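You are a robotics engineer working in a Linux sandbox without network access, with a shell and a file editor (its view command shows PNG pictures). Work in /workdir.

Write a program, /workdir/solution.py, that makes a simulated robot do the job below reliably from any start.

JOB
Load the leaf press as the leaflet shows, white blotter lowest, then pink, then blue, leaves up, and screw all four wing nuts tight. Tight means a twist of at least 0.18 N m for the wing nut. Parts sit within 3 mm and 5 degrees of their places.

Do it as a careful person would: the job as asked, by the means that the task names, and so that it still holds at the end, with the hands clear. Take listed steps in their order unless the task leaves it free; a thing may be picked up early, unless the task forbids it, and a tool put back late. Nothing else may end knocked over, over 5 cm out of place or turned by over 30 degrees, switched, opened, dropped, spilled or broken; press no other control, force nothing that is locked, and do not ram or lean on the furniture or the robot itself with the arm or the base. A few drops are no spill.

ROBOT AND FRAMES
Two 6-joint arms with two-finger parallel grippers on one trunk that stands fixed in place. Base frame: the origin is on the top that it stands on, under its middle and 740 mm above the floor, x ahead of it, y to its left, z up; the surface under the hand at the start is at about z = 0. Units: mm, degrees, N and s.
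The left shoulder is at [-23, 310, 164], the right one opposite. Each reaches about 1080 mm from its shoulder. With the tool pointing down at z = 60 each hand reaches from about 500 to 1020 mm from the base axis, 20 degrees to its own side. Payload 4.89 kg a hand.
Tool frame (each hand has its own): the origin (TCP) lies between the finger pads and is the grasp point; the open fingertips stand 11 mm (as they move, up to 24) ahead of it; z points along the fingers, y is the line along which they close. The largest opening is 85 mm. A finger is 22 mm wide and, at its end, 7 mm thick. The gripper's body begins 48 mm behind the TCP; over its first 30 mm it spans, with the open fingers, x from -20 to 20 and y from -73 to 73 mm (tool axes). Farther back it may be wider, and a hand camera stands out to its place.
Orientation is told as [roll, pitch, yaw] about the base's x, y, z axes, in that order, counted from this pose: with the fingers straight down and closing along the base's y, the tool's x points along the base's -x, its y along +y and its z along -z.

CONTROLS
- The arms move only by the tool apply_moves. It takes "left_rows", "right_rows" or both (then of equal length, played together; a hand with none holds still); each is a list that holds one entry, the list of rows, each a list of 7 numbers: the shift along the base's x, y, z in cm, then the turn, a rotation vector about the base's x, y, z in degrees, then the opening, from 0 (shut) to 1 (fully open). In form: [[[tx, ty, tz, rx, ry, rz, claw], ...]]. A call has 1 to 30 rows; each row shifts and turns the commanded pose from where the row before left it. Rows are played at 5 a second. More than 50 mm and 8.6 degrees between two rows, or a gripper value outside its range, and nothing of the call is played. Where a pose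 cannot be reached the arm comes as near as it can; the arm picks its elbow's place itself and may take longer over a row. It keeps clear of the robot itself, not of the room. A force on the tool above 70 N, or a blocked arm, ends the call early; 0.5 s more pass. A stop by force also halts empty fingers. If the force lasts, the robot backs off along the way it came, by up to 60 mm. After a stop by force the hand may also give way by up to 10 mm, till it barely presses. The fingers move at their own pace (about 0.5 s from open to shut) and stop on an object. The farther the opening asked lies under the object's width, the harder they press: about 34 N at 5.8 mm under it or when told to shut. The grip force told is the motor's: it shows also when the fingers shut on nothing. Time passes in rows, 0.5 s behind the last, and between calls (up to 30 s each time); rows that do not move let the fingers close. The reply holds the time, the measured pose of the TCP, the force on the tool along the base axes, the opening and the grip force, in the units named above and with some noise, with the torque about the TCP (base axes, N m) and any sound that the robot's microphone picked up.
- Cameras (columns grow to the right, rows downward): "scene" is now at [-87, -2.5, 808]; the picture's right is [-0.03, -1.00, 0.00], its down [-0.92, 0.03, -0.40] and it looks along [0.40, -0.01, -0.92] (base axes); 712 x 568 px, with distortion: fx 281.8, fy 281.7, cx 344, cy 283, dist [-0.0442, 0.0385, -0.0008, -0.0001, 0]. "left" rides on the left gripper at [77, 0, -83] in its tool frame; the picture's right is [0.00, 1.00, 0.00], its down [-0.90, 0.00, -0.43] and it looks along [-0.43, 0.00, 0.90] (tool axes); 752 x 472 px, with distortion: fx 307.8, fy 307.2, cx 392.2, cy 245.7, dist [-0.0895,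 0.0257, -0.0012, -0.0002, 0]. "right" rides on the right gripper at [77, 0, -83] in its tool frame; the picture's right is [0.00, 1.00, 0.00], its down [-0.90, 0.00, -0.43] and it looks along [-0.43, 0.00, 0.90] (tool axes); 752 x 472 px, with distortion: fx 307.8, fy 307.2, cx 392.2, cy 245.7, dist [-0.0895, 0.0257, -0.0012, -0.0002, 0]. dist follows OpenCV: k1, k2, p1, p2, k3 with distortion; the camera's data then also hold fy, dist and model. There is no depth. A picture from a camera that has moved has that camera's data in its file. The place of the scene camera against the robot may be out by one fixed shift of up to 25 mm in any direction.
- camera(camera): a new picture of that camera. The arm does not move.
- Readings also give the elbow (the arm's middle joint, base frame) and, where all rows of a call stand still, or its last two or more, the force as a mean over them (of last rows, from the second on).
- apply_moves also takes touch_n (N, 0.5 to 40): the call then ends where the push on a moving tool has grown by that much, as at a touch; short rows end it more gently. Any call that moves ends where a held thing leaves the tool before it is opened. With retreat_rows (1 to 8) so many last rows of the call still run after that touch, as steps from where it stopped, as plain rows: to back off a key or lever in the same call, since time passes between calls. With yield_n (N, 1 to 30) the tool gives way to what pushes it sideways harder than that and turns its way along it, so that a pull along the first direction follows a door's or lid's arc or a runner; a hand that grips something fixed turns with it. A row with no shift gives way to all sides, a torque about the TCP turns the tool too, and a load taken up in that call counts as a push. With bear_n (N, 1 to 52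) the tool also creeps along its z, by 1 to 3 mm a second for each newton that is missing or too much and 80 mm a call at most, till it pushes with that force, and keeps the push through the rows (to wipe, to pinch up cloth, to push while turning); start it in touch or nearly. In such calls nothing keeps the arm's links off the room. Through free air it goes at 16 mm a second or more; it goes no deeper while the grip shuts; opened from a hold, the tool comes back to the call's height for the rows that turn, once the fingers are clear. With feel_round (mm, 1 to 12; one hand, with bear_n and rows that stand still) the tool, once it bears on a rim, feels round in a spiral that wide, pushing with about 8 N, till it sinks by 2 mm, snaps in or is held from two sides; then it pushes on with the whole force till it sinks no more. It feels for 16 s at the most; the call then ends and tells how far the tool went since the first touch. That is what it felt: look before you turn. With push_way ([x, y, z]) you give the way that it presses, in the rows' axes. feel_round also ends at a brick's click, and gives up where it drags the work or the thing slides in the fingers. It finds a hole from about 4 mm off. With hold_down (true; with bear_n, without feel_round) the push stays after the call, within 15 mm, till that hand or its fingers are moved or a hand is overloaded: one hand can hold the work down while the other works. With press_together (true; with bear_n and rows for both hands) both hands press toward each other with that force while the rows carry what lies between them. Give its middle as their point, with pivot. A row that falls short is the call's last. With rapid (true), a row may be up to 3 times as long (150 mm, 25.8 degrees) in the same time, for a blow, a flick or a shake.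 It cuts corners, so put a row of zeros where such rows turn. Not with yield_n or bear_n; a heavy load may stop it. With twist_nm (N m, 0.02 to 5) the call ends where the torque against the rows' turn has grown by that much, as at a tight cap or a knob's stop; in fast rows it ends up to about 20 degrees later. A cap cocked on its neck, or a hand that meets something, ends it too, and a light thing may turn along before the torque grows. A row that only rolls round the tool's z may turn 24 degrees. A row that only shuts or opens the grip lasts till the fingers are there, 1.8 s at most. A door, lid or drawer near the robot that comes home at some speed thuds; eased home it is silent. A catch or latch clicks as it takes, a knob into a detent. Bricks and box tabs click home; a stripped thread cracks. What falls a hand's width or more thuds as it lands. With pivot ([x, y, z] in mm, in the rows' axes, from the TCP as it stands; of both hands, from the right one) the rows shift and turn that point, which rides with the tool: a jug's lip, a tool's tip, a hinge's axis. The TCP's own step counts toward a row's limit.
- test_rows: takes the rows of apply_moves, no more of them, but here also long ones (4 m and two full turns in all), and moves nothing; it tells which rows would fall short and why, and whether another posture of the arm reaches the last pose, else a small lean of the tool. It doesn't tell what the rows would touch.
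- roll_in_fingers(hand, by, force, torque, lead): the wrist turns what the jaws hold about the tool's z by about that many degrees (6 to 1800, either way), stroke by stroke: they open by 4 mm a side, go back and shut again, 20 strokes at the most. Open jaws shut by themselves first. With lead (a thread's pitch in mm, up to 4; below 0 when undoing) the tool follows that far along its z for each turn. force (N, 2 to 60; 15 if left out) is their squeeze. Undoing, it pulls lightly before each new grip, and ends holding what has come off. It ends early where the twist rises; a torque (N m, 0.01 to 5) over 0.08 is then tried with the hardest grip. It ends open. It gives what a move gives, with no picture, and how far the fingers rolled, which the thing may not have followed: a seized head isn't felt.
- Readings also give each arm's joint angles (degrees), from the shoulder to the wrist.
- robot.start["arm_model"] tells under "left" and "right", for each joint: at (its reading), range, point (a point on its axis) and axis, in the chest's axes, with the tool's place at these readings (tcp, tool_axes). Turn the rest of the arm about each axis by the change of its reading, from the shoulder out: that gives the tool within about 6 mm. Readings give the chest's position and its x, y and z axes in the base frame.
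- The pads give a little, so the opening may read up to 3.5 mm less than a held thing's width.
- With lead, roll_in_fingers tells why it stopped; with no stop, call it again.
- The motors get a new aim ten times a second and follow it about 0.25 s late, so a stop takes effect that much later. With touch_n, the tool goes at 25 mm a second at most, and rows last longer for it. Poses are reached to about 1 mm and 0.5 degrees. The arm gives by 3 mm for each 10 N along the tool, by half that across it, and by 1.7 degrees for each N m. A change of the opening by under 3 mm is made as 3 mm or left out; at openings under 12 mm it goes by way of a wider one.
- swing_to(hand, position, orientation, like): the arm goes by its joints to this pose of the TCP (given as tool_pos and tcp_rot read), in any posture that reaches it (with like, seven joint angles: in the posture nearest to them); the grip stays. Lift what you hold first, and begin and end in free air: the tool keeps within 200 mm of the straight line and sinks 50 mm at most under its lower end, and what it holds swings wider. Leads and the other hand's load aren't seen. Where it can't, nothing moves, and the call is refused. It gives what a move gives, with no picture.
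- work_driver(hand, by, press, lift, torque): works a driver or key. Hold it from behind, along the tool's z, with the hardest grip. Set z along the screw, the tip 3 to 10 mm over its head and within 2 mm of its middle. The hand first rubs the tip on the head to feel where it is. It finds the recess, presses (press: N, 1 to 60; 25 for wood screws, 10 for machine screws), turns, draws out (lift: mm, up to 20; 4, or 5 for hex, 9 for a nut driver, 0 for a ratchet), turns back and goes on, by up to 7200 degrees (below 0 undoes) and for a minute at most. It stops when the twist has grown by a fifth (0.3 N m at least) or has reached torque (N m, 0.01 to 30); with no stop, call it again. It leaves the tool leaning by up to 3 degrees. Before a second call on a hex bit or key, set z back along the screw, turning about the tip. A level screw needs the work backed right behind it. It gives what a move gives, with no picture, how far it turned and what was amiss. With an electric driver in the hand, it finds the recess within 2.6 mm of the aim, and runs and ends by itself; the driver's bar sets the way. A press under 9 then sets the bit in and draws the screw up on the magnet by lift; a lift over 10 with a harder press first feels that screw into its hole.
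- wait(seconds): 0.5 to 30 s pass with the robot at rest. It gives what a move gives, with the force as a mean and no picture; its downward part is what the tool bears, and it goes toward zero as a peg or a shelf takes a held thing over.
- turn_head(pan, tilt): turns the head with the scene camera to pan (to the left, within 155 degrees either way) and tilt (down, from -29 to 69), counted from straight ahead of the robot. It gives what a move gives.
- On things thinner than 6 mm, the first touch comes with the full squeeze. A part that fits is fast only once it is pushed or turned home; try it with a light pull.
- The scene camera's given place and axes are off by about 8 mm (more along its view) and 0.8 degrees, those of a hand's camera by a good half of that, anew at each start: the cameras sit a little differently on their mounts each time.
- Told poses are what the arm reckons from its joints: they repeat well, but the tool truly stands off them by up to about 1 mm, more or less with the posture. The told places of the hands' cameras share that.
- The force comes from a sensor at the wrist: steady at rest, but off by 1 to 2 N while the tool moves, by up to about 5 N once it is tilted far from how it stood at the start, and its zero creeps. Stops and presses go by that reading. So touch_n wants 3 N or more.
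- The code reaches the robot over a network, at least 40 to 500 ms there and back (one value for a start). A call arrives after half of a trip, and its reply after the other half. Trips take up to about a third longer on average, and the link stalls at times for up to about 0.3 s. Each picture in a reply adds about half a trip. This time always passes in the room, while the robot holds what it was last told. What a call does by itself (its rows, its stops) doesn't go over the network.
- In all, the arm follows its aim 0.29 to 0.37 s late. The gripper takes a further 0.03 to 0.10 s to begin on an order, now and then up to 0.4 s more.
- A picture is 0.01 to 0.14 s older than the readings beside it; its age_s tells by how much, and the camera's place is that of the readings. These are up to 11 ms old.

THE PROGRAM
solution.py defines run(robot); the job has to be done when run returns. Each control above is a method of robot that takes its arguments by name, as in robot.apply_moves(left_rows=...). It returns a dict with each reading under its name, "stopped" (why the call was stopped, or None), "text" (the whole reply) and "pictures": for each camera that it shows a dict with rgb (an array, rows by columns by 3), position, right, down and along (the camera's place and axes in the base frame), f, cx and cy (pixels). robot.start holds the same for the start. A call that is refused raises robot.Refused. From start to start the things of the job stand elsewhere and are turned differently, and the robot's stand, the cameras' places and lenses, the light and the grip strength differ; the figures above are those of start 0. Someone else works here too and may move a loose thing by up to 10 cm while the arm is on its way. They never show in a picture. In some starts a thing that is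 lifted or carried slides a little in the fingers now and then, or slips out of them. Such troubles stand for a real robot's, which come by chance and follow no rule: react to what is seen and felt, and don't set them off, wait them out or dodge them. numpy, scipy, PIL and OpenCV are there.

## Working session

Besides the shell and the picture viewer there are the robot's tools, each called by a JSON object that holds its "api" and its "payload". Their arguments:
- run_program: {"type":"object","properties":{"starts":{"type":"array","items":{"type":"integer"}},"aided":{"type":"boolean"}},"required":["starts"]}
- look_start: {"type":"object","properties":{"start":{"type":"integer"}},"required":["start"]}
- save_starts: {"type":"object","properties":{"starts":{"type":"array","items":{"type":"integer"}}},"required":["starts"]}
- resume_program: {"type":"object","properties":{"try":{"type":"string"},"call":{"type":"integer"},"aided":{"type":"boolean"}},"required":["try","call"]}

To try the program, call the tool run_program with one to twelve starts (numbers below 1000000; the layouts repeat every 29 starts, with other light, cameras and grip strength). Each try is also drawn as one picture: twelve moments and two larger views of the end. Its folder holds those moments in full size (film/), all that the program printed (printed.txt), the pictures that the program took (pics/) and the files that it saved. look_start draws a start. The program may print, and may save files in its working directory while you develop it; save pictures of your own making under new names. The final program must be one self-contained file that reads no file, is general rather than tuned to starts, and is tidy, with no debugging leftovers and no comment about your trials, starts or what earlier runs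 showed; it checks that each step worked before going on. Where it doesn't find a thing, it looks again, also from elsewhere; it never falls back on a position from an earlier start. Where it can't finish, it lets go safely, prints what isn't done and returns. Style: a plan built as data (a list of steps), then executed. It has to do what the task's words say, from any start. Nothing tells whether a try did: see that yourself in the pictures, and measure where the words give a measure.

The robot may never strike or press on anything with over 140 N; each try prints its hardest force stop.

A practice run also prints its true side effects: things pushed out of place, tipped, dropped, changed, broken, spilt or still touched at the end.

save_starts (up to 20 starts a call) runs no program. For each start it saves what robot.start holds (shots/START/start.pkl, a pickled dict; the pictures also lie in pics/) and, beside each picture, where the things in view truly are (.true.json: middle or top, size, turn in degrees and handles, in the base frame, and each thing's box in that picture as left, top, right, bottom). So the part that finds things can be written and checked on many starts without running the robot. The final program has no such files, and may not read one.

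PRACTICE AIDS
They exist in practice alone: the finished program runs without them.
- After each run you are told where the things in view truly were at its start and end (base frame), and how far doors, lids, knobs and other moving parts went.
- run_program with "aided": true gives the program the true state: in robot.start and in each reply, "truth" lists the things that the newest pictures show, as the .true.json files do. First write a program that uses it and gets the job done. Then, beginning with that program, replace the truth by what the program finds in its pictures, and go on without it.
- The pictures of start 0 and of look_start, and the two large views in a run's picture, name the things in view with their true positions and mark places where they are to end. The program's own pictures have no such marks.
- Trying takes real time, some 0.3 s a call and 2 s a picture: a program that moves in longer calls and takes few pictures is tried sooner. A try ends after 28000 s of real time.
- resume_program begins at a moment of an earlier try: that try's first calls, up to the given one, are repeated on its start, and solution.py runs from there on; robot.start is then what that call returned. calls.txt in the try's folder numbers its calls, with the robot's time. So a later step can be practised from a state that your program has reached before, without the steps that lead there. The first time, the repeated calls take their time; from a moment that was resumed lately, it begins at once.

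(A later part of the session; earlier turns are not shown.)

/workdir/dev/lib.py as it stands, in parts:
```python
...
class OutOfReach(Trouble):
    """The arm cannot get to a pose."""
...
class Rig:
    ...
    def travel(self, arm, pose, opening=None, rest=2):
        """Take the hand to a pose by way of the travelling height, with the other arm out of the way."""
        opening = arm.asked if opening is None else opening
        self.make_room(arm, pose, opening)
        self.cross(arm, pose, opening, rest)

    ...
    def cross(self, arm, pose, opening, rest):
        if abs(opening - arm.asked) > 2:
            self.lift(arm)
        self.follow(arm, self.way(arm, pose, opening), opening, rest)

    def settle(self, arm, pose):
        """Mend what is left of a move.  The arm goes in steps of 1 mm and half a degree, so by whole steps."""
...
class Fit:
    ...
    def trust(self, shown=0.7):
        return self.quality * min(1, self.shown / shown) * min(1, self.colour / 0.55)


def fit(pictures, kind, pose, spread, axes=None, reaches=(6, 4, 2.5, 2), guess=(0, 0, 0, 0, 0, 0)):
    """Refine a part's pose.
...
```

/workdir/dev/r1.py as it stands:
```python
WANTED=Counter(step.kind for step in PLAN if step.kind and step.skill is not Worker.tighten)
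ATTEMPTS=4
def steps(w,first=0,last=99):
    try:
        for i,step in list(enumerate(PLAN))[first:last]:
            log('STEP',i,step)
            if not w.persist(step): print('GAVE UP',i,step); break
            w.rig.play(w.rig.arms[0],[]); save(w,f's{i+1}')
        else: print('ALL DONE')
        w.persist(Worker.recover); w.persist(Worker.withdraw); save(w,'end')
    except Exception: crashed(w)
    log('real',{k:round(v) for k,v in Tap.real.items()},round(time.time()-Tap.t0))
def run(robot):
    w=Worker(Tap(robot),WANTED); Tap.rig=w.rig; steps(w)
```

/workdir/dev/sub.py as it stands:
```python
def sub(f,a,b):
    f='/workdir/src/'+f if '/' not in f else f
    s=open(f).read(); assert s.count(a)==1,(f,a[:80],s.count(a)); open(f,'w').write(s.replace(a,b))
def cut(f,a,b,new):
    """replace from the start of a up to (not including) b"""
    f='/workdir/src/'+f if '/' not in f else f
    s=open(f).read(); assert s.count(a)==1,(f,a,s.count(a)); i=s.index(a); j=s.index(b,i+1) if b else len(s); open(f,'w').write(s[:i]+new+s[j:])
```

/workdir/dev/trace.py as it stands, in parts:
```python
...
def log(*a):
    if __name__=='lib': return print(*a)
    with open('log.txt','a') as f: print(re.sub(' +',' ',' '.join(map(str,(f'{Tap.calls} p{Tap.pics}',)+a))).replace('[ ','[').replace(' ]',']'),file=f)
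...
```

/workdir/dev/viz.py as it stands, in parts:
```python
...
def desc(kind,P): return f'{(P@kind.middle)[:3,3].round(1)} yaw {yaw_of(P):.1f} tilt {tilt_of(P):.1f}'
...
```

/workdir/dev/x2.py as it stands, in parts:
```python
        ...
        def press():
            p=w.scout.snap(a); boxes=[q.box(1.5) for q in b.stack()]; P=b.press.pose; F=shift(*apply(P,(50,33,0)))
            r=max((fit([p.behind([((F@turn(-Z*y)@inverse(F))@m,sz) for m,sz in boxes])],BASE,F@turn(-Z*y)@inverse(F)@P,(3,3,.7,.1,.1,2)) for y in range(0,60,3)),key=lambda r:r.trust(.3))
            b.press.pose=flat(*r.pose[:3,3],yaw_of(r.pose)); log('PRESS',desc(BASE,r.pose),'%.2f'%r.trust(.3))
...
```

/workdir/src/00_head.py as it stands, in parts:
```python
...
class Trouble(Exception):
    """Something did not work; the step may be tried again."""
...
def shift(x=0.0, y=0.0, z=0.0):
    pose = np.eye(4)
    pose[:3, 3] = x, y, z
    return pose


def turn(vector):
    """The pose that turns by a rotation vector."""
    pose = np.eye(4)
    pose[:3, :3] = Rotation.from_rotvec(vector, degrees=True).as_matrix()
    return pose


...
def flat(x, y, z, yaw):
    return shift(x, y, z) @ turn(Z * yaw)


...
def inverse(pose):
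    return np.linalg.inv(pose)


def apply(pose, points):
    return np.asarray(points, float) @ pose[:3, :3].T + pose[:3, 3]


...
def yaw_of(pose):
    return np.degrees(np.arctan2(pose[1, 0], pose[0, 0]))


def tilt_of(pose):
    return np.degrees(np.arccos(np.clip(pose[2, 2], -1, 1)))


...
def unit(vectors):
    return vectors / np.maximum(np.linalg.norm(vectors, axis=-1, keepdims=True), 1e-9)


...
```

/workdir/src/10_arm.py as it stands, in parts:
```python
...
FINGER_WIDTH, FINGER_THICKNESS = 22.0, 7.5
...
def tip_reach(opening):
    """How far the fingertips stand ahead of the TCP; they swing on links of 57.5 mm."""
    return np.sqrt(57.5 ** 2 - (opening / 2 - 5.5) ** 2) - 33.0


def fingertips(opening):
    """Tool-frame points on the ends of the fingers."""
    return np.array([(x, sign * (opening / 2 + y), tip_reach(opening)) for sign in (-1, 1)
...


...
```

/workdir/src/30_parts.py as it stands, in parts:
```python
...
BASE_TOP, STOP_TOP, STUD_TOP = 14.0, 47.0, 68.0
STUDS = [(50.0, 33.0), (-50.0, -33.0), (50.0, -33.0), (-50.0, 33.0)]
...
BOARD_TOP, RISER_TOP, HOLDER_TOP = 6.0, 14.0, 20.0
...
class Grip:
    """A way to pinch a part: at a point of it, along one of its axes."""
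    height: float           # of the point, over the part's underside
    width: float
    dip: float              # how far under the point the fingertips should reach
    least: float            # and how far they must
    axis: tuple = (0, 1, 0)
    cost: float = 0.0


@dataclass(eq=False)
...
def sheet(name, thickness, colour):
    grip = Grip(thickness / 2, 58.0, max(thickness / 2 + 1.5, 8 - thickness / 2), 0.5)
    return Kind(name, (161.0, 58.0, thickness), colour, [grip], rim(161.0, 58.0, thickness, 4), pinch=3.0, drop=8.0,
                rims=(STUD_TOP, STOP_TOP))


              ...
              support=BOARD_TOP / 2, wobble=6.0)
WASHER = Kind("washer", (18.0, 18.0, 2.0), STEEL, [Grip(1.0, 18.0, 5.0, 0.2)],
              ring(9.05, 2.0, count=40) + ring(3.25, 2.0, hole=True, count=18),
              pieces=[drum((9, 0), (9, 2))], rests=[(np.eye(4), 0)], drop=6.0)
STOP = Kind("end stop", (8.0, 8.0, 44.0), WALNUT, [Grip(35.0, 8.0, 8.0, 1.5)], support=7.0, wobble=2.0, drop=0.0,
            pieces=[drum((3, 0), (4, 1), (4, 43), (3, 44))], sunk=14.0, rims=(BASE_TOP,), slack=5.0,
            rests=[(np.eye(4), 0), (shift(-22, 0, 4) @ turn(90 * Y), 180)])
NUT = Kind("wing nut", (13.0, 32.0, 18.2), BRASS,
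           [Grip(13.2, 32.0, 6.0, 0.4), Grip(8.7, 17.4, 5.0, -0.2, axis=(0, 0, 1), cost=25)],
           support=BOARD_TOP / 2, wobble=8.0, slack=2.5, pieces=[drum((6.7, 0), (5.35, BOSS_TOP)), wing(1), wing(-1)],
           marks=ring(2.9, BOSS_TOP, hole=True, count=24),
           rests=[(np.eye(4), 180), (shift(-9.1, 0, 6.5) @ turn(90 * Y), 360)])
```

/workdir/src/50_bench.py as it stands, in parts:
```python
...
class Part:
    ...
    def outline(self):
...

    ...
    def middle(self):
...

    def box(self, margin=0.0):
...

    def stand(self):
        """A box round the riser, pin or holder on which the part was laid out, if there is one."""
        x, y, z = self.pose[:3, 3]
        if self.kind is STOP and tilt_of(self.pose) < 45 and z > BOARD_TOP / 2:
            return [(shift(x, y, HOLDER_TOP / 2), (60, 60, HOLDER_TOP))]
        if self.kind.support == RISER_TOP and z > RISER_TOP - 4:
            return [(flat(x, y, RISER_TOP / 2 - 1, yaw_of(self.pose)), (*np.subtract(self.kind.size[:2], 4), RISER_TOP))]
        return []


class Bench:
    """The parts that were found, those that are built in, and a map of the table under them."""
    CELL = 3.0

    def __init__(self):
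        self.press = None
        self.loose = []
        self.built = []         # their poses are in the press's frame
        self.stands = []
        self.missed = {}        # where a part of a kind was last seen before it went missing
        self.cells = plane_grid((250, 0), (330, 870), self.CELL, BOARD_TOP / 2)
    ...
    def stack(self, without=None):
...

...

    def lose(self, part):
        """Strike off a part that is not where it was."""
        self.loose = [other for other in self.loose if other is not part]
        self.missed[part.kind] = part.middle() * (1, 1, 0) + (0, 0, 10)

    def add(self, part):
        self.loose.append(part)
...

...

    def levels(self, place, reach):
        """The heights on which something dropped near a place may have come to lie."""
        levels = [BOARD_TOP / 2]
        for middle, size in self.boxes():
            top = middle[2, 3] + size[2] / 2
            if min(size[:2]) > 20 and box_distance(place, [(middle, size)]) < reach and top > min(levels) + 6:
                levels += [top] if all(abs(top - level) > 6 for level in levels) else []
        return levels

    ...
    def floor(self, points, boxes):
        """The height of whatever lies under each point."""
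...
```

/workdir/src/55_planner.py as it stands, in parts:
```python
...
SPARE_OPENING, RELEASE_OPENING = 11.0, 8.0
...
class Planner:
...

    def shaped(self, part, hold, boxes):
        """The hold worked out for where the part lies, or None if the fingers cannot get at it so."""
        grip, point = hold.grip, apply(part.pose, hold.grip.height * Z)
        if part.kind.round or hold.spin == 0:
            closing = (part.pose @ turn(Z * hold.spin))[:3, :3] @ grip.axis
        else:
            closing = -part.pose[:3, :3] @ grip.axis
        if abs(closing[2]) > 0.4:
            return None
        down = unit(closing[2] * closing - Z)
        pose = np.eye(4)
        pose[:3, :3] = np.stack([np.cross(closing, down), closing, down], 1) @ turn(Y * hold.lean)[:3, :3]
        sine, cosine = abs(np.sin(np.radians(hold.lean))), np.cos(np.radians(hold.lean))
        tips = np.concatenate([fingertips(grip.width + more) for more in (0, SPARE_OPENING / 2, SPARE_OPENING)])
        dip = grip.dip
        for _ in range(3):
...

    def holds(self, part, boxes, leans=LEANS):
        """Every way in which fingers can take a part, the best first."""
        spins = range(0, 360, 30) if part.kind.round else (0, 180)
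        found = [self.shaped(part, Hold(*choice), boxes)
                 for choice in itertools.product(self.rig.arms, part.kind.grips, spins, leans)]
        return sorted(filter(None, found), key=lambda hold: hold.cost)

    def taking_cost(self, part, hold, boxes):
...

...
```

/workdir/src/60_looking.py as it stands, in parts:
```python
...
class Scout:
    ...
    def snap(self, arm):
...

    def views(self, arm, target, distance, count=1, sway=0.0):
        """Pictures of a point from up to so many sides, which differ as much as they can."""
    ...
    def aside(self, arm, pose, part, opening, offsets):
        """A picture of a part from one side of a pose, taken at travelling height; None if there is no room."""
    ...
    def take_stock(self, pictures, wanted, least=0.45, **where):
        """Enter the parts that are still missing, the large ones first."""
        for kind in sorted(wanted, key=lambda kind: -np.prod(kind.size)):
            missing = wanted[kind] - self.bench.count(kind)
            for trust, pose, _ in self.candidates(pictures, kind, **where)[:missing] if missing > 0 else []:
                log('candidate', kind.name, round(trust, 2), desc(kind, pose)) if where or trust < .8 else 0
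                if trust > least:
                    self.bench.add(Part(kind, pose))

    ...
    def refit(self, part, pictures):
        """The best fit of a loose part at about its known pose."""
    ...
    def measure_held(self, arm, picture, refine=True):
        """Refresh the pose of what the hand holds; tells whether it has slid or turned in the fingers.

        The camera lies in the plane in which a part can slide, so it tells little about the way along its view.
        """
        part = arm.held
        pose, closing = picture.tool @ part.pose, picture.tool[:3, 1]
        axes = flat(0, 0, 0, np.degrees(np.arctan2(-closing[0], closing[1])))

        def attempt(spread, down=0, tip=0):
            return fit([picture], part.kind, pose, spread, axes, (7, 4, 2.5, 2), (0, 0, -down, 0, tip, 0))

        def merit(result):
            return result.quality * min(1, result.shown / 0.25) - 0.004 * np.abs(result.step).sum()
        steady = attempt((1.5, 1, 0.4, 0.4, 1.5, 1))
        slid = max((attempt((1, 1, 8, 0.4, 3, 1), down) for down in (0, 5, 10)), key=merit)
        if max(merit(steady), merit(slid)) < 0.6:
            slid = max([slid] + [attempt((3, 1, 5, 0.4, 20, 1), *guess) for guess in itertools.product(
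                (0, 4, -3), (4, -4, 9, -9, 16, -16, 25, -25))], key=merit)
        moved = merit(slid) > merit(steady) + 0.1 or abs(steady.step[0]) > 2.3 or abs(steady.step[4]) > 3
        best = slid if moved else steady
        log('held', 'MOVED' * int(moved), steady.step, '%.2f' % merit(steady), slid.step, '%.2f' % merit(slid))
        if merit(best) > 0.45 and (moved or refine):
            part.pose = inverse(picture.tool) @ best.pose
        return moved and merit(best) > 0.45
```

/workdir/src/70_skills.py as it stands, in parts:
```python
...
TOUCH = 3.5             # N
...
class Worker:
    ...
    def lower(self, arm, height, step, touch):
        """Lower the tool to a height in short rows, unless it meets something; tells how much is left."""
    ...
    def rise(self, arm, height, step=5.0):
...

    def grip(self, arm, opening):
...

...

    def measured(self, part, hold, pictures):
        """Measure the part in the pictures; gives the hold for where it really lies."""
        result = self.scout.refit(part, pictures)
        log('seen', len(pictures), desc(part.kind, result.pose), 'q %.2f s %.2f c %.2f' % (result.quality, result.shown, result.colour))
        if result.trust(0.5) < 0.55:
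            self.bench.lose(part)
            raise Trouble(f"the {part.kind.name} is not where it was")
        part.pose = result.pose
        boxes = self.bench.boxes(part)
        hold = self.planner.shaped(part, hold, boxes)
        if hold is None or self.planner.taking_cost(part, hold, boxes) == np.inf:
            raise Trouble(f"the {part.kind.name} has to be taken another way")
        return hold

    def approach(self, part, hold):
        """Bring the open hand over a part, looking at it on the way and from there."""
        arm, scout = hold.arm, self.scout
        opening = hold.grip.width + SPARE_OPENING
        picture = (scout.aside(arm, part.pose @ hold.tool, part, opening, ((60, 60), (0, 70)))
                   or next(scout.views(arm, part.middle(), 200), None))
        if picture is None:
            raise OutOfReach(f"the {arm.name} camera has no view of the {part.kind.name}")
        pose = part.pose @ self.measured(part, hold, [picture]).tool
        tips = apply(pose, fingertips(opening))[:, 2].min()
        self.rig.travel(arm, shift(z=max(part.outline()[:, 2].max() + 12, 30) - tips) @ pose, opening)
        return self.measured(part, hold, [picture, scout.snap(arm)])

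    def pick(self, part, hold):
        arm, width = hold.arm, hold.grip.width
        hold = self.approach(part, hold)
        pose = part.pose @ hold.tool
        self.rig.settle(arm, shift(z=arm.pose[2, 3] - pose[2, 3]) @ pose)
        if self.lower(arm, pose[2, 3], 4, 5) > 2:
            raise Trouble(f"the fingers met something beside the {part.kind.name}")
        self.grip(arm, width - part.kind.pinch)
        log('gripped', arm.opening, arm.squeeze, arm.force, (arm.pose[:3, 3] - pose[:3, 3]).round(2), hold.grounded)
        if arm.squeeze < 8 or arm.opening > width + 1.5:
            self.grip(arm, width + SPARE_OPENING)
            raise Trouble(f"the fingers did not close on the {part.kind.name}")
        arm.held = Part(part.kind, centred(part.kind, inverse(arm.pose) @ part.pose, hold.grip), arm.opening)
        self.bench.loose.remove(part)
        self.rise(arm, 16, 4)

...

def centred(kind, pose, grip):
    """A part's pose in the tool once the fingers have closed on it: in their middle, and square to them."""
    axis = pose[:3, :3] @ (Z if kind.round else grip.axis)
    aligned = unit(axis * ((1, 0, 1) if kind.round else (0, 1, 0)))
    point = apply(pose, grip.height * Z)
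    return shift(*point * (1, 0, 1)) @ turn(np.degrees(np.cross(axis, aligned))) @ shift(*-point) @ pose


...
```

View /workdir/view/a.png

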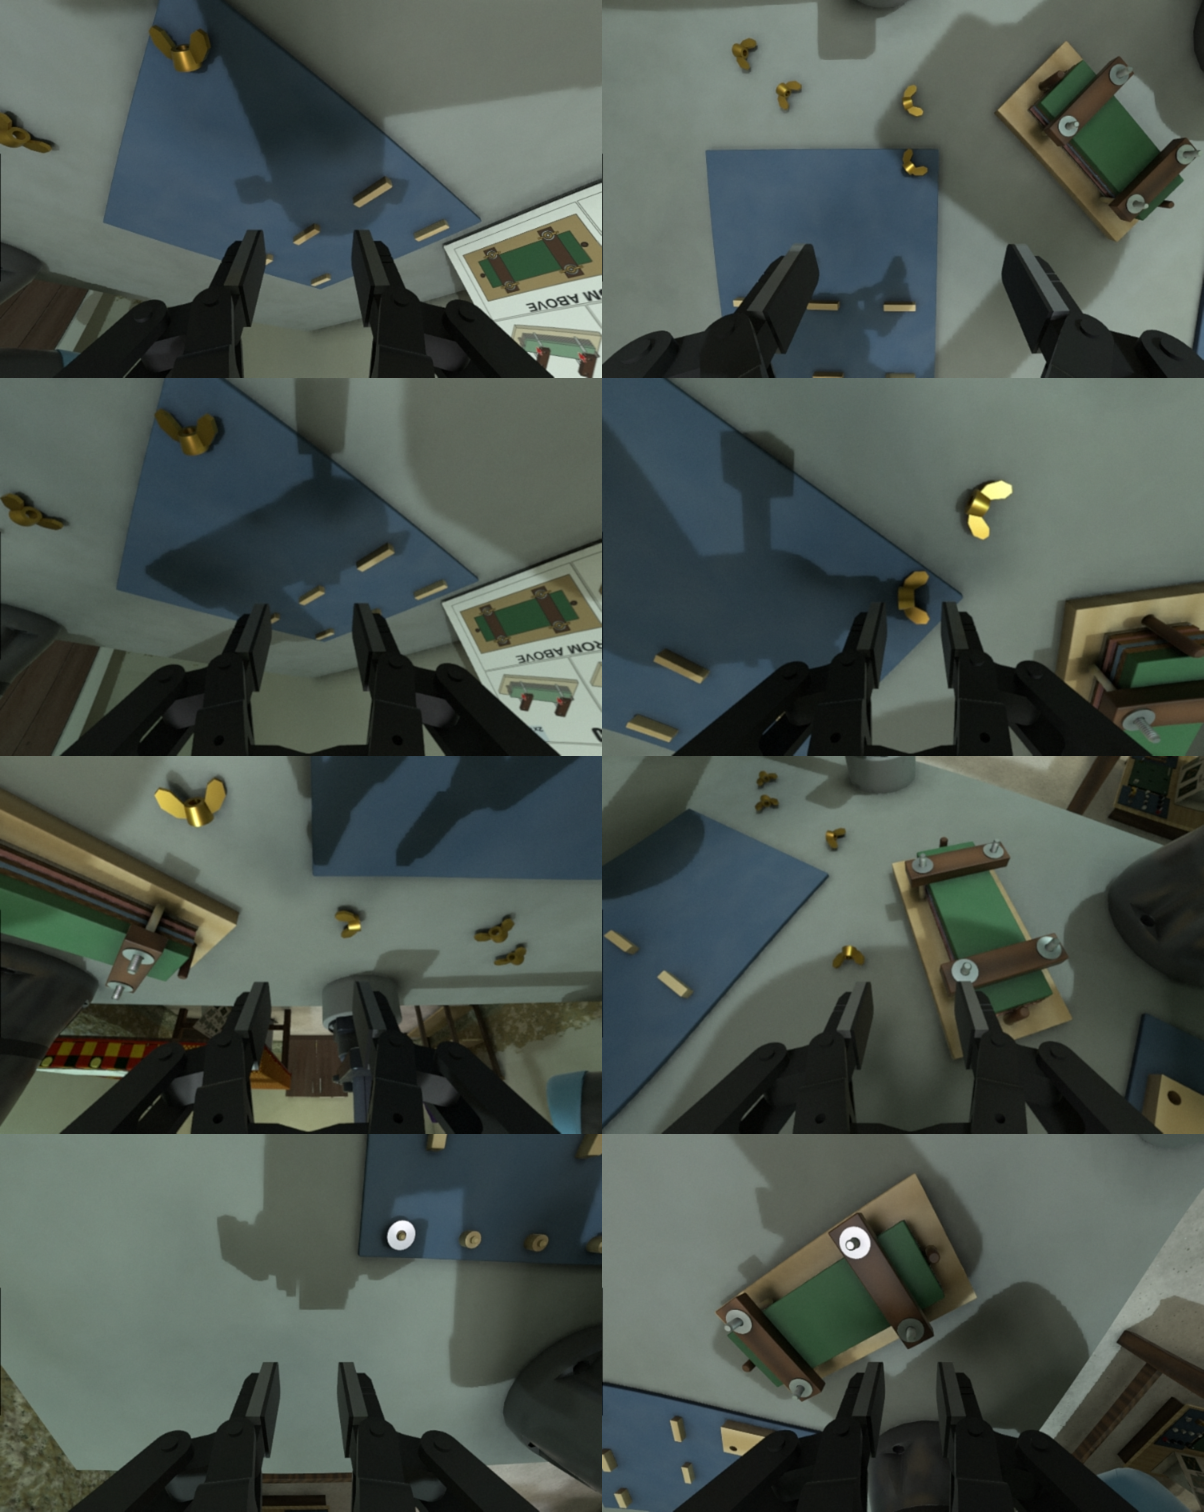

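```bash
cd /workdir && cat > /tmp/e.py <<'E'
from sub import *
sub('30_parts.py','''    axis: tuple = (0, 1, 0)
    cost: float = 0.0
''','''    axis: tuple = (0, 1, 0)
    cost: float = 0.0
    level: bool = False     # the fingers close on a level line, however the part is turned about its z
''')
sub('30_parts.py','[Grip(1.0, 18.0, 5.0, 0.2)]','[Grip(1.0, 18.0, 5.0, 0.0, level=True)]')
sub('30_parts.py','[Grip(35.0, 8.0, 8.0, 1.5)]','[Grip(35.0, 8.0, 8.0, 1.5, level=True)]')
sub('30_parts.py','[Grip(13.2, 32.0, 6.0, 0.4), ','[Grip(13.2, 32.0, 6.0, 0.0, level=True), ')
sub('30_parts.py','max(thickness / 2 + 1.5, 8 - thickness / 2), 0.5)','max(thickness / 2 + 1.5, 8 - thickness / 2), 0.3)')
cut('50_bench.py','''        x, y, z = self.pose[:3, 3]
        if self.kind is STOP''','''

class Bench''','''        x, y, z = self.pose[:3, 3]
        if abs(z - self.kind.support) > 6 or tilt_of(self.pose) > 15:
            return []
        if self.kind is STOP:
            return [(shift(x, y, HOLDER_TOP / 2), (60, 60, HOLDER_TOP))] if z > BOARD_TOP / 2 else []
        riser = flat(x, y, RISER_TOP / 2 - 1, yaw_of(self.pose)), (*np.subtract(self.kind.size[:2], 9), RISER_TOP)
        return [riser] if self.kind.support == RISER_TOP else []
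''')
cut('50_bench.py','''    def lose(self, part):''','''    def levels(''','''    def take(self, part):
        """Strike off a loose part; what it lay on stays."""
        if part in self.loose:
            self.loose.remove(part)
            self.stands += part.stand()

    def lose(self, part):
        """Strike off a part that is not where it was."""
        self.take(part)
        self.missed[part.kind] = part.middle() * (1, 1, 0) + (0, 0, 10)

    def boxes(self, without=None):
        """Everything that a hand has to keep clear of."""
        return ([part.box(1.0) for part in self.loose if part is not without]
                + [box for part in self.loose for box in part.stand()] + self.stands
                + [part.box() for part in [self.press, *self.stack(without)]]
                + [(self.press.pose @ shift(x, y, STUD_TOP / 2), (6, 6, STUD_TOP)) for x, y in STUDS])

''')
sub('60_looking.py','self.bench.add(Part(kind, pose))','self.bench.loose.append(Part(kind, pose))')
cut('55_planner.py','''        if abs(closing[2]) > 0.4:''','''    def holds(''','''        slant = abs(closing[2])
        if slant > 0.4:
            return None
        if grip.level:
            closing, point = unit(closing * (1, 1, 0)), point - slant * grip.width / 2 * Z * (not part.kind.round)
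        down = unit(closing[2] * closing - Z)
        pose = np.eye(4)
        pose[:3, :3] = np.stack([np.cross(closing, down), closing, down], 1) @ turn(Y * hold.lean)[:3, :3]
        sine, cosine = abs(np.sin(np.radians(hold.lean))), np.cos(np.radians(hold.lean))
        tips = np.concatenate([fingertips(grip.width + more) for more in (0, SPARE_OPENING / 2, SPARE_OPENING)])
        dip = grip.dip
        for _ in range(3):
            inset = min(0.55 * max(dip, 0) / sine, FINGER_WIDTH / 2) if sine else FINGER_WIDTH / 2
            depth = (dip - inset * sine) / cosine
            on_pad = np.sign(pose[2, 0]) * (inset - FINGER_WIDTH / 2) * X + (tip_reach(grip.width) - depth) * Z
            pose[:3, 3] = point - pose[:3, :3] @ on_pad
            points = apply(pose, tips)
            too_low = (self.bench.floor(points, boxes) + 0.5 - points[:, 2]).max()
            if too_low < 0.05:
                break
            dip -= too_low
        if too_low > 0.3 or depth < grip.least - lenience:
            return None
        cost = (grip.cost + 8 * (grip.dip - dip) + abs(hold.lean) * (0.5 + part.kind.size[0] / 80)
                + 60 * slant + 12 * (hold.arm.parking is not None))
        return replace(hold, tool=inverse(part.pose) @ pose, cost=cost, room=None, grounded=dip < 3)

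''')
sub('55_planner.py','def shaped(self, part, hold, boxes):','def shaped(self, part, hold, boxes, lenience=0.0):')
cut('70_skills.py','''    def measured(self''','''        self.grip(arm, width - part.kind.pinch)''','''    def measured(self, part, hold, pictures):
        """Measure the part in the pictures; gives the hold for where it really lies, if there is one."""
        result = self.scout.refit(part, pictures)
        log('seen', len(pictures), desc(part.kind, result.pose), 'q %.2f s %.2f c %.2f' % (result.quality, result.shown, result.colour))
        if result.trust(0.5) < 0.55:
            self.bench.lose(part)
            raise Trouble(f"the {part.kind.name} is not where it was")
        part.pose = result.pose
        return self.planner.shaped(part, hold, self.bench.boxes(part), lenience=1.0)

    def approach(self, part, hold):
        """Bring the open hand over a part, looking at it on the way and from there."""
        arm, scout = hold.arm, self.scout
        opening, pose = hold.grip.width + SPARE_OPENING, part.pose @ hold.tool
        picture = (scout.aside(arm, pose, part, opening, ((60, 60), (0, 70)))
                   or next(scout.views(arm, part.middle(), 200), None))
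        if picture is None:
            raise OutOfReach(f"the {arm.name} camera has no view of the {part.kind.name}")
        if better := self.measured(part, hold, [picture]):
            pose = part.pose @ better.tool
        tips = apply(pose, fingertips(opening))[:, 2].min()
        self.rig.travel(arm, shift(z=max(part.outline()[:, 2].max() + 12, 30) - tips) @ pose, opening)
        hold = self.measured(part, hold, [picture, scout.snap(arm)])
        if hold is None or self.planner.taking_cost(part, hold, self.bench.boxes(part)) == np.inf:
            raise Trouble(f"the {part.kind.name} has to be taken another way")
        return hold

    def pick(self, part, hold):
        arm, width = hold.arm, hold.grip.width
        hold = self.approach(part, hold)
        pose = part.pose @ hold.tool
        self.rig.settle(arm, shift(z=arm.pose[2, 3] - pose[2, 3]) @ pose)
        if self.lower(arm, pose[2, 3] + hold.grounded, 4, 5) > 2:
            raise Trouble(f"the fingers met something beside the {part.kind.name}")
        if hold.grounded:
            self.lower(arm, pose[2, 3] - 4, 0.6, TOUCH)
''')
sub('70_skills.py','''        self.bench.loose.remove(part)
        self.rise(arm, 16, 4)''','''        self.bench.take(part)
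        self.rise(arm, 16, 4)''')
sub('70_skills.py','''(Z if kind.round else grip.axis)
    aligned = unit(axis * ((1, 0, 1) if kind.round else (0, 1, 0)))''','''(Z if grip.level else grip.axis)
    aligned = unit(axis * ((1, 0, 1) if grip.level else (0, 1, 0)))''')
sub('70_skills.py','def centred(kind, pose, grip):','def centred(pose, grip):')
sub('70_skills.py','centred(part.kind, inverse','centred(inverse')
sub('60_looking.py','''            return fit([picture], part.kind, pose, spread, axes, (7, 4, 2.5, 2), (0, 0, -down, 0, tip, 0))''','''            return fit([picture], part.kind, pose, (*spread, 6 if part.kind is NUT else 1), axes, (7, 4, 2.5, 2),
                       (0, 0, -down, 0, tip, 0))''')
sub('60_looking.py','attempt((1.5, 1, 0.4, 0.4, 1.5, 1))','attempt((1.5, 1, 0.4, 0.4, 1.5))')
sub('60_looking.py','attempt((1, 1, 8, 0.4, 3, 1), down)','attempt((1, 1, 8, 0.4, 3), down)')
sub('60_looking.py','attempt((3, 1, 5, 0.4, 20, 1), *guess)','attempt((3, 1, 5, 0.4, 20), *guess)')
sub('60_looking.py','0.004 * np.abs(result.step).sum()','0.004 * np.abs(result.step[:5]).sum()')
E
dev/py /tmp/e.py; grep -n "bench.add\|\.add(" src/*.py dev/plan_test.py; sed -i 's/ATTEMPTS=4/ATTEMPTS=8/' dev/r1.py; cat dev/r2.py; dev/res.sh 036 18; cat dev/sub.py
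```

```text
src/50_bench.py:22:        return self.pose @ self.kind.middle, np.add(self.kind.size, 2 * margin)
src/50_bench.py:126:                under = np.all(np.abs((level - middle[:3, 3]) @ middle[:3, :3]) < np.add(size, 1.0) / 2, axis=1)
def run(robot):
    w=restore(Tap(robot),glob.glob('/workdir/runs/%s*/s%d.pkl'%(FROM,STEP0))[0]); steps(w,STEP0,STEP1)
588 p123 901s saved s18
runs/036_start4
def sub(f,a,b):
    f='/workdir/src/'+f if '/' not in f else f
    s=open(f).read(); assert s.count(a)==1,(f,a[:80],s.count(a)); open(f,'w').write(s.replace(a,b))
def cut(f,a,b,new):
    """replace from the start of a up to (not including) b"""
    f='/workdir/src/'+f if '/' not in f else f
    s=open(f).read(); assert s.count(a)==1,(f,a,s.count(a)); i=s.index(a); j=s.index(b,i+1) if b else len(s); open(f,'w').write(s[:i]+new+s[j:])
```

{"api": "resume_program", "payload": {"try": "036_start4", "call": 588}}

```text
start 4: the program ran to its end; ended at 2198 s after 783 calls; force stops 2, the hardest at 70 N; side effects: none; picture: runs/037_start4/film.png
truly, at the start (base frame, mm): leaf press base middle [194.0, 229.0, 34.0], turned -134.0 degrees; end stop middle [293.0, 443.0, 29.0], turned -91.0 degrees; end stop middle [249.0, 420.0, 29.0], turned -91.0 degrees; ivy blotter middle [411.0, 440.0, 16.0], turned -1.0 degrees; drying card middle [425.0, -158.0, 16.0], turned 0.0 degrees; fern blotter middle [414.0, 616.0, 16.0], turned -1.0 degrees; drying card middle [425.0, 18.0, 16.0], turned 0.0 degrees; willow blotter middle [413.0, 528.0, 16.0], turned -1.0 degrees; drying card middle [425.0, -70.0, 16.0], turned 0.0 degrees; pressing plate middle [271.0, 571.0, 19.0], turned -91.0 degrees; clamp batten middle [224.0, -60.0, 12.0], turned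 -178.0 degrees; clamp batten middle [301.0, -134.0, 12.0], turned -90.0 degrees; wide washer middle [204.0, 635.0, 15.0], turned -91.0 degrees; wide washer middle [203.0, 585.0, 15.0], turned -91.0 degrees; wide washer middle [203.0, 535.0, 15.0], turned -91.0 degrees; wide washer middle [202.0, 485.0, 15.0], turned -91.0 degrees
truly, at the end (base frame, mm): leaf press base middle [199.0, 237.0, 34.0], turned -133.0 degrees; pressing plate middle [199.0, 237.0, 39.0], turned 47.0 degrees; clamp batten middle [233.0, 274.0, 50.0], turned -42.0 degrees; clamp batten middle [166.0, 200.0, 50.0], turned -42.0 degrees; wing nut middle [190.0, 178.0, 66.0], turned 49.0 degrees; wing nut middle [141.0, 222.0, 66.0], turned -141.0 degrees; wing nut middle [208.0, 296.0, 66.0], turned -133.0 degrees; wing nut middle [257.0, 251.0, 66.0], turned 17.0 degrees
ALL DONE
```

```bash
cd /workdir && grep -v " held \[\| press \[\|saved\|gripped\| touch\|torque grew" runs/037_start4/log.txt | cut -c1-150 | head -220; ls runs/037_start4
```

```text
588 p0 STEP 18 run down: wing nut at (50.0, 33.0), 63 mm up
588 p0 move [220.3 32.4 9.5] yaw 128.3 tilt 85.7 left -25 False False
592 p1 seen 1 [218.7 32.2 7.4] yaw 49.1 tilt 87.6 q 0.57 s 1.00 c 0.72
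595 p2 seen 2 [216.8 32.5 12.6] yaw 35.9 tilt 90.9 q 0.94 s 1.00 c 0.97
600 p2 TROUBLE the fingers did not close on the wing nut
601 p2 move [216.8 32.5 12.6] yaw 35.9 tilt 90.9 right 50 True False
609 p3 seen 1 [220.3 32.6 11.2] yaw -55.8 tilt 106.0 q 0.84 s 1.00 c 1.00
612 p4 seen 2 [219.9 34. 13.6] yaw -47.3 tilt 114.0 q 0.78 s 1.00 c 0.98
619 p4 stopped: stopped in row 26 (right hand): the arm was blocked (forearm on something outside); the commanded pose is now the measur 32.0 19.8
619 p4 TROUBLE the right hand was stopped in row 26 (right hand): the arm was blocked (forearm on something outside); the commanded pose is now the me
622 p4 stopped: stopped in row 12 (right hand): the arm was blocked (forearm on something outside); the commanded pose is now the measur 32.0 19.8
628 p5 candidate wing nut 0.96 [244.4 89.7 4.6] yaw 177.6 tilt 87.6
628 p5 move [244.4 89.7 4.6] yaw 177.6 tilt 87.6 left -40 True False
635 p6 seen 1 [244.6 88.1 7.1] yaw 160.2 tilt 89.6 q 0.86 s 1.00 c 1.00
638 p7 seen 2 [244.3 88.8 6.6] yaw 156.6 tilt 90.6 q 0.90 s 1.00 c 0.99
651 p8 move [253. 123. 9.1] yaw 30.0 tilt 0.0 right 0 False True
658 p9 seen 1 [253.3 124.4 11.] yaw 27.8 tilt 1.3 q 0.95 s 1.00 c 0.89
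661 p10 seen 2 [253.7 123.9 9.4] yaw 27.6 tilt 1.4 q 0.88 s 1.00 c 0.89
675 p12 lined [0. 0.2 0.4] [-0.8 -0. 0.2]
679 p13 sunk -0.2 drop 0.0
683 p14 placed [49.2 33. 73.4] yaw 3.0 tilt 0.5 q 0.97 s 1.00 c 0.91
686 p15 nut 63.0 [49.8 32.7 63.9] yaw 4 tilt 1 t 0.80
690 p15 stroke 120/120 tip 74.1 2.8 [-1.9 -2.4 12.] 0.06 False 
698 p15 stroke 180/180 tip 73.8 2.8 [3.7 -0.4 11.4] 0.05 False 
705 p15 stroke 180/180 tip 73.5 2.8 [-1.6 -1.6 9.4] 0.06 False 
712 p15 stroke 180/180 tip 73.4 2.8 [-1.2 -0.5 9.5] 0.05 False 
716 p16 nut 61.6 [50.3 32.8 61.9] yaw 0 tilt 0 t 0.86
720 p16 stroke 180/180 tip 72.7 2.8 [-1. -1.4 9.3] 0.05 False 
729 p16 stroke 180/180 tip 72.1 2.8 [-1.2 -1.8 9.3] 0.07 False 
736 p16 stroke 180/180 tip 71.2 2.8 [1.2 -0.3 9.5] 0.05 False 
745 p16 stroke 180/180 tip 70.5 2.8 [-0.9 -1.5 10.4] 0.04 False 
749 p17 nut 59.7 [50.2 32.9 60.] yaw -0 tilt 0 t 0.80
753 p17 stroke 180/180 tip 70.3 2.8 [-0.3 -2.5 11.8] 0.05 False 
761 p17 stroke 180/180 tip 70.1 2.8 [2.2 -0.8 10.1] 0.05 False 
768 p17 stroke 180/180 tip 69.8 2.8 [0.6 1.7 10.5] 0.05 False 
777 p17 stroke 180/180 tip 69.4 2.8 [1.6 -0.9 11.6] 0.04 False 
781 p18 nut 57.9 [50.2 32.7 57.8] yaw -1 tilt 1 t 0.83
787 p18 stroke 101/180 tip 69.4 3.2 [-0.5 0.8 -0.6] -0.12 True 
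789 p18 STEP 19 run down: wing nut at (-50.0, -33.0), 63 mm up
789 p18 move [151.4 30.9 7.6] yaw 116.3 tilt 86.9 right 40 False False
793 p19 seen 1 [150.8 30.6 6.4] yaw 39.4 tilt 87.9 q 0.82 s 1.00 c 0.96
796 p20 seen 2 [151. 31.3 7.] yaw -95.3 tilt 91.4 q 0.77 s 1.00 c 0.95
808 p21 move [244. 117. 9.1] yaw 60.0 tilt 0.0 right 0 False True
813 p22 seen 1 [243.7 116.6 11.2] yaw 60.1 tilt 1.2 q 0.91 s 1.00 c 0.75
816 p23 seen 2 [244.4 116.4 9.2] yaw 60.2 tilt 1.2 q 0.87 s 1.00 c 0.75
827 p25 lined [-0.1 -0. -0.] [0. 0.1 0.2]
831 p26 sunk 0.4 drop 0.0
835 p27 placed [-49.7 -33.2 72.2] yaw -0.6 tilt 0.9 q 0.99 s 1.00 c 0.97
838 p28 nut 63.0 [-50.1 -33.3 64.] yaw -1 tilt 0 t 0.98
843 p28 stroke 180/180 tip 73.9 2.8 [-2.2 2. 10.3] 0.05 False 
851 p28 stroke 180/180 tip 74.4 2.8 [-1. -6.3 11.] 0.04 False 
857 p28 stroke 180/180 tip 73.0 2.8 [1.6 -4.1 10.8] 0.05 False 
864 p28 stroke 180/180 tip 72.8 2.8 [-2.2 1.4 9.7] 0.05 False 
868 p29 nut 61.5 [-50.2 -33.4 62.] yaw 0 tilt 1 t 0.98
874 p29 stroke 180/180 tip 72.3 2.8 [-1.6 0.7 10.] 0.05 False 
882 p29 stroke 180/180 tip 72.6 2.8 [-1. -2.7 10.2] 0.05 False 
891 p29 stroke 180/180 tip 71.5 2.8 [-1. 1.8 9.5] 0.06 False 
899 p29 stroke 180/180 tip 72.0 2.8 [-0.2 -5.7 10.5] 0.05 False 
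903 p30 nut 59.7 [-50.1 -33.4 60.2] yaw 1 tilt 1 t 0.88
907 p30 stroke 180/180 tip 70.4 2.8 [-0.4 -2.1 10.] 0.06 False 
915 p30 stroke 180/180 tip 70.6 2.8 [-1. 1.4 9.5] 0.07 False 
922 p30 stroke 180/180 tip 70.0 2.8 [-1.1 -1.5 8.6] 0.05 False 
930 p30 stroke 180/180 tip 69.8 3.2 [-0.7 -2.3 9.9] 0.12 False 
934 p31 nut 58.0 [-50.1 -33.3 58.] yaw 0 tilt 0 t 0.94
938 p31 stroke 24/180 tip 70.1 3.2 [-0.1 0.4 -0.7] -0.11 True 
940 p31 STEP 20 run down: wing nut at (50.0, -33.0), 63 mm up
940 p31 move [141. -101.6 10.6] yaw 56.9 tilt 88.8 right 58 False False
945 p32 seen 1 [141. -101.2 9.8] yaw -61.3 tilt 92.5 q 0.98 s 1.00 c 0.92
948 p33 seen 2 [141.1 -101.4 6.8] yaw -64.4 tilt 93.2 q 0.74 s 1.00 c 0.92
960 p34 move [112. 87. 9.1] yaw 150.0 tilt 0.0 right 0 False True
965 p35 seen 1 [112.7 87.3 9.7] yaw 151.5 tilt 1.3 q 0.95 s 1.00 c 0.99
968 p36 seen 2 [112.8 87.3 9.7] yaw 151.5 tilt 0.5 q 0.94 s 1.00 c 0.93
978 p38 lined [0. -0.4 0.5] [0.4 0.8 0.]
982 p39 sunk 1.2 drop 0.0
986 p40 placed [50.3 -33.4 73.7] yaw 0.2 tilt 1.3 q 0.96 s 1.00 c 0.97
989 p41 nut 63.0 [49.8 -33.2 64.2] yaw 1 tilt 1 t 0.89
993 p41 stroke 180/180 tip 75.1 2.8 [-1. -1.4 9.6] 0.05 False 
1001 p41 stroke 180/180 tip 74.3 2.8 [-2.2 -2.7 11.4] 0.05 False 
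1009 p41 stroke 180/180 tip 73.0 2.8 [-1.1 -1.9 11.1] 0.06 False 
1016 p41 stroke 180/180 tip 73.5 2.8 [-1.3 0.3 9.5] 0.04 False 
1020 p42 nut 61.6 [49.7 -33.3 62.1] yaw 0 tilt 2 t 0.85
1024 p42 stroke 180/180 tip 72.8 2.8 [-0.9 -5.4 10.] 0.06 False 
1032 p42 stroke 180/180 tip 72.1 2.8 [-1.6 -1.8 9.] 0.03 False 
1041 p42 stroke 180/180 tip 71.2 2.8 [1.3 -1.9 8.7] 0.05 False 
1048 p42 stroke 180/180 tip 70.6 2.8 [-2.3 -1.6 9.4] 0.04 False 
1052 p43 nut 59.9 [49.9 -33.3 60.5] yaw 1 tilt 1 t 0.74
1057 p43 stroke 180/180 tip 71.3 2.8 [-1.9 0.3 11.] 0.04 False 
1064 p43 stroke 180/180 tip 70.7 2.8 [-1. -1.4 9.2] 0.04 False 
1073 p43 stroke 180/180 tip 70.5 2.8 [-1.5 -2.2 9.3] 0.06 False 
1080 p43 stroke 180/180 tip 69.8 2.8 [-2.3 0.2 10.9] 0.07 False 
1084 p44 nut 58.2 [49.9 -33.5 58.6] yaw 0 tilt 1 t 0.84
1088 p44 stroke 38/180 tip 69.8 3.2 [0.3 1.1 -0.2] -0.11 True 
1090 p44 STEP 21 run down: wing nut at (-50.0, 33.0), 63 mm up
1090 p44 move [97.3 -148.4 7.8] yaw -135.3 tilt 96.8 left -40 False False
1098 p45 seen 1 [97.3 -148.4 7.8] yaw -135.3 tilt 96.8 q 0.00 s 1.00 c 0.00
1098 p45 TROUBLE the wing nut is not where it was
1101 p46 candidate wing nut 0.98 [115. -195.5 4.6] yaw 59.8 tilt 89.1
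1101 p46 move [115. -195.5 4.6] yaw 59.8 tilt 89.1 right 40 False False
1108 p47 seen 1 [114.1 -196.3 2.4] yaw -150.3 tilt 98.4 q 0.93 s 1.00 c 0.99
1111 p48 seen 2 [114.8 -195.4 5.3] yaw -88.2 tilt 100.3 q 0.58 s 1.00 c 0.99
1116 p48 stopped: stopped in row 26 (right hand): the force on the tool passed its limit at 70 N (the readings are from after the stop); t 32.0 20.2
1116 p48 TROUBLE the right hand was stopped in row 26 (right hand): the force on the tool passed its limit at 70 N (the readings are from after the st
1125 p49 candidate wing nut 0.73 [161.8 -50.7 5.5] yaw -120.4 tilt 89.9
1125 p49 move [161.8 -50.7 5.5] yaw -120.4 tilt 89.9 right -32 False False
1129 p50 seen 1 [159.1 -52.2 -0.] yaw -147.9 tilt 109.5 q 0.72 s 1.00 c 1.00
1132 p51 seen 2 [159.2 -52.1 0.3] yaw -147.0 tilt 110.1 q 0.39 s 1.00 c 0.75
1132 p51 TROUBLE the wing nut is not where it was
1136 p52 candidate wing nut 0.85 [161.6 -50.8 5.4] yaw -12.4 tilt 88.5
1136 p52 move [161.6 -50.8 5.4] yaw -12.4 tilt 88.5 right 50 False False
1141 p53 seen 1 [161.1 -51.7 3.6] yaw -169.9 tilt 109.0 q 0.89 s 1.00 c 0.95
1144 p54 seen 2 [162.3 -51.7 6.] yaw 152.2 tilt 117.6 q 0.84 s 1.00 c 0.94
1152 p54 stopped: stopped in row 3 (right hand): the force on the tool passed its limit at 70 N (the readings are from after the stop); th 32.0 20.1
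1152 p54 TROUBLE the right hand was stopped in row 3 (right hand): the force on the tool passed its limit at 70 N (the readings are from after the sto
1161 p55 candidate wing nut 0.9 [140.1 64.2 7.] yaw 149.8 tilt 2.0
1161 p55 move [140.1 64.2 7.] yaw 149.8 tilt 2.0 right 0 False True
1165 p56 seen 1 [140.1 64.1 9.1] yaw 149.9 tilt 1.0 q 0.90 s 1.00 c 0.99
1168 p57 seen 2 [140.2 64.1 9.4] yaw 149.9 tilt 0.7 q 0.89 s 1.00 c 0.86
1178 p59 lined [-0. -0. 0.4] [-0. -0. -0.]
1182 p60 sunk 0.3 drop 0.0
1186 p61 placed [-50.4 33.1 72.8] yaw -0.5 tilt 0.4 q 0.97 s 1.00 c 0.96
1189 p62 nut 63.0 [-50.2 32.7 64.] yaw -1 tilt 0 t 0.88
1193 p62 stroke 180/180 tip 74.0 2.8 [-1.3 -2.8 10.2] 0.05 False 
1201 p62 stroke 180/180 tip 73.3 2.8 [-1. -3.7 10.] 0.04 False 
1208 p62 stroke 180/180 tip 73.7 2.8 [-0.4 -2.7 9.5] 0.05 False 
1215 p62 stroke 180/180 tip 73.2 2.8 [-1.3 -3.1 9.1] 0.04 False 
1219 p63 nut 61.5 [-50.2 32.8 61.9] yaw 0 tilt 1 t 0.96
1224 p63 stroke 180/180 tip 72.7 2.8 [-2.3 -0.2 11.2] 0.05 False 
1231 p63 stroke 180/180 tip 72.6 2.8 [-2.5 0.6 9.3] 0.03 False 
1240 p63 stroke 180/180 tip 71.8 2.8 [-0.4 -5.3 10.8] 0.06 False 
1247 p63 stroke 180/180 tip 71.2 2.8 [-4.6 1. 9.2] 0.06 False 
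1251 p64 nut 59.7 [-50.1 32.6 60.2] yaw 0 tilt 1 t 0.88
1255 p64 stroke 180/180 tip 70.9 2.8 [-2. -2.6 10.1] 0.04 False 
1262 p64 stroke 180/180 tip 70.9 2.8 [-1.5 -2.7 9.2] 0.06 False 
1270 p64 stroke 180/180 tip 70.1 2.8 [-4.7 4.3 8.8] 0.05 False 
1277 p64 stroke 180/180 tip 69.3 2.8 [-0.6 -2.3 9.5] 0.08 False 
1281 p65 nut 58.0 [-50.2 32.7 58.2] yaw -0 tilt 1 t 0.86
1285 p65 stroke 36/180 tip 70.3 3.2 [-1.4 0.9 -1.5] -0.13 True 
1287 p65 STEP 22 tighten: wing nut at (50.0, 33.0), 63 mm up
1292 p66 nut 57.5 [49.9 32.9 57.2] yaw 3 tilt 1 t 0.87
1297 p66 stroke 51/84 tip 67.3 3.2 [-0.2 0.2 -0.4] -0.21 True 
1301 p67 nut 57.2 [50.5 33. 57.8] yaw -1 tilt 1 t 0.84
1306 p67 stroke 6/84 tip 67.5 2.8 [0.3 1.4 -0.8] -0.04 True 
1308 p67 STEP 23 tighten: wing nut at (-50.0, -33.0), 63 mm up
1311 p68 nut 57.9 [-50.3 -33.3 58.4] yaw 0 tilt 0 t 0.91
1317 p68 stroke 64/84 tip 67.1 3.2 [0.4 -0.3 0.1] -0.2 True 
1319 p69 nut 58.0 [-50.4 -32.8 57.7] yaw -0 tilt 1 t 0.85
1323 p69 stroke 3/84 tip 67.7 3.2 [0.8 0.8 -0.8] -0.15 True 
1325 p69 STEP 24 tighten: wing nut at (50.0, -33.0), 63 mm up
1328 p70 nut 58.3 [49.5 -32.9 58.2] yaw 1 tilt 1 t 0.96
1332 p70 stroke 82/84 tip 67.1 3.2 [0.3 0.8 -0.3] 0.13 True 
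1341 p73 nut 58.0 [50.1 -32.7 62.2] yaw 0 tilt 1 t 0.87
1347 p73 stroke 4/84 tip 71.7 3.2 [0.2 1.1 -0.6] -0.23 True 
1349 p73 STEP 25 tighten: wing nut at (-50.0, 33.0), 63 mm up
1352 p74 nut 58.0 [-50.3 32.8 58.1] yaw 0 tilt 0 t 0.90
1357 p74 stroke 57/84 tip 67.4 3.2 [0.7 0.7 0.2] 0.07 True 
1359 p75 nut 57.9 [-50.4 33. 57.7] yaw 1 tilt 0 t 0.85
1365 p75 stroke 6/84 tip 67.6 3.2 [0.5 0.5 -0.4] 0.11 True 
1371 p75 real {'test_rows': 15, 'apply_moves': 862, 'camera': 58} 1355
calls.txt
end.pkl
film
film.png
log.txt
pics
pics.pkl
printed.txt
s19.pkl
s20.pkl
s21.pkl
s22.pkl
s23.pkl
s24.pkl
s25.pkl
s26.pkl
solution.py
```

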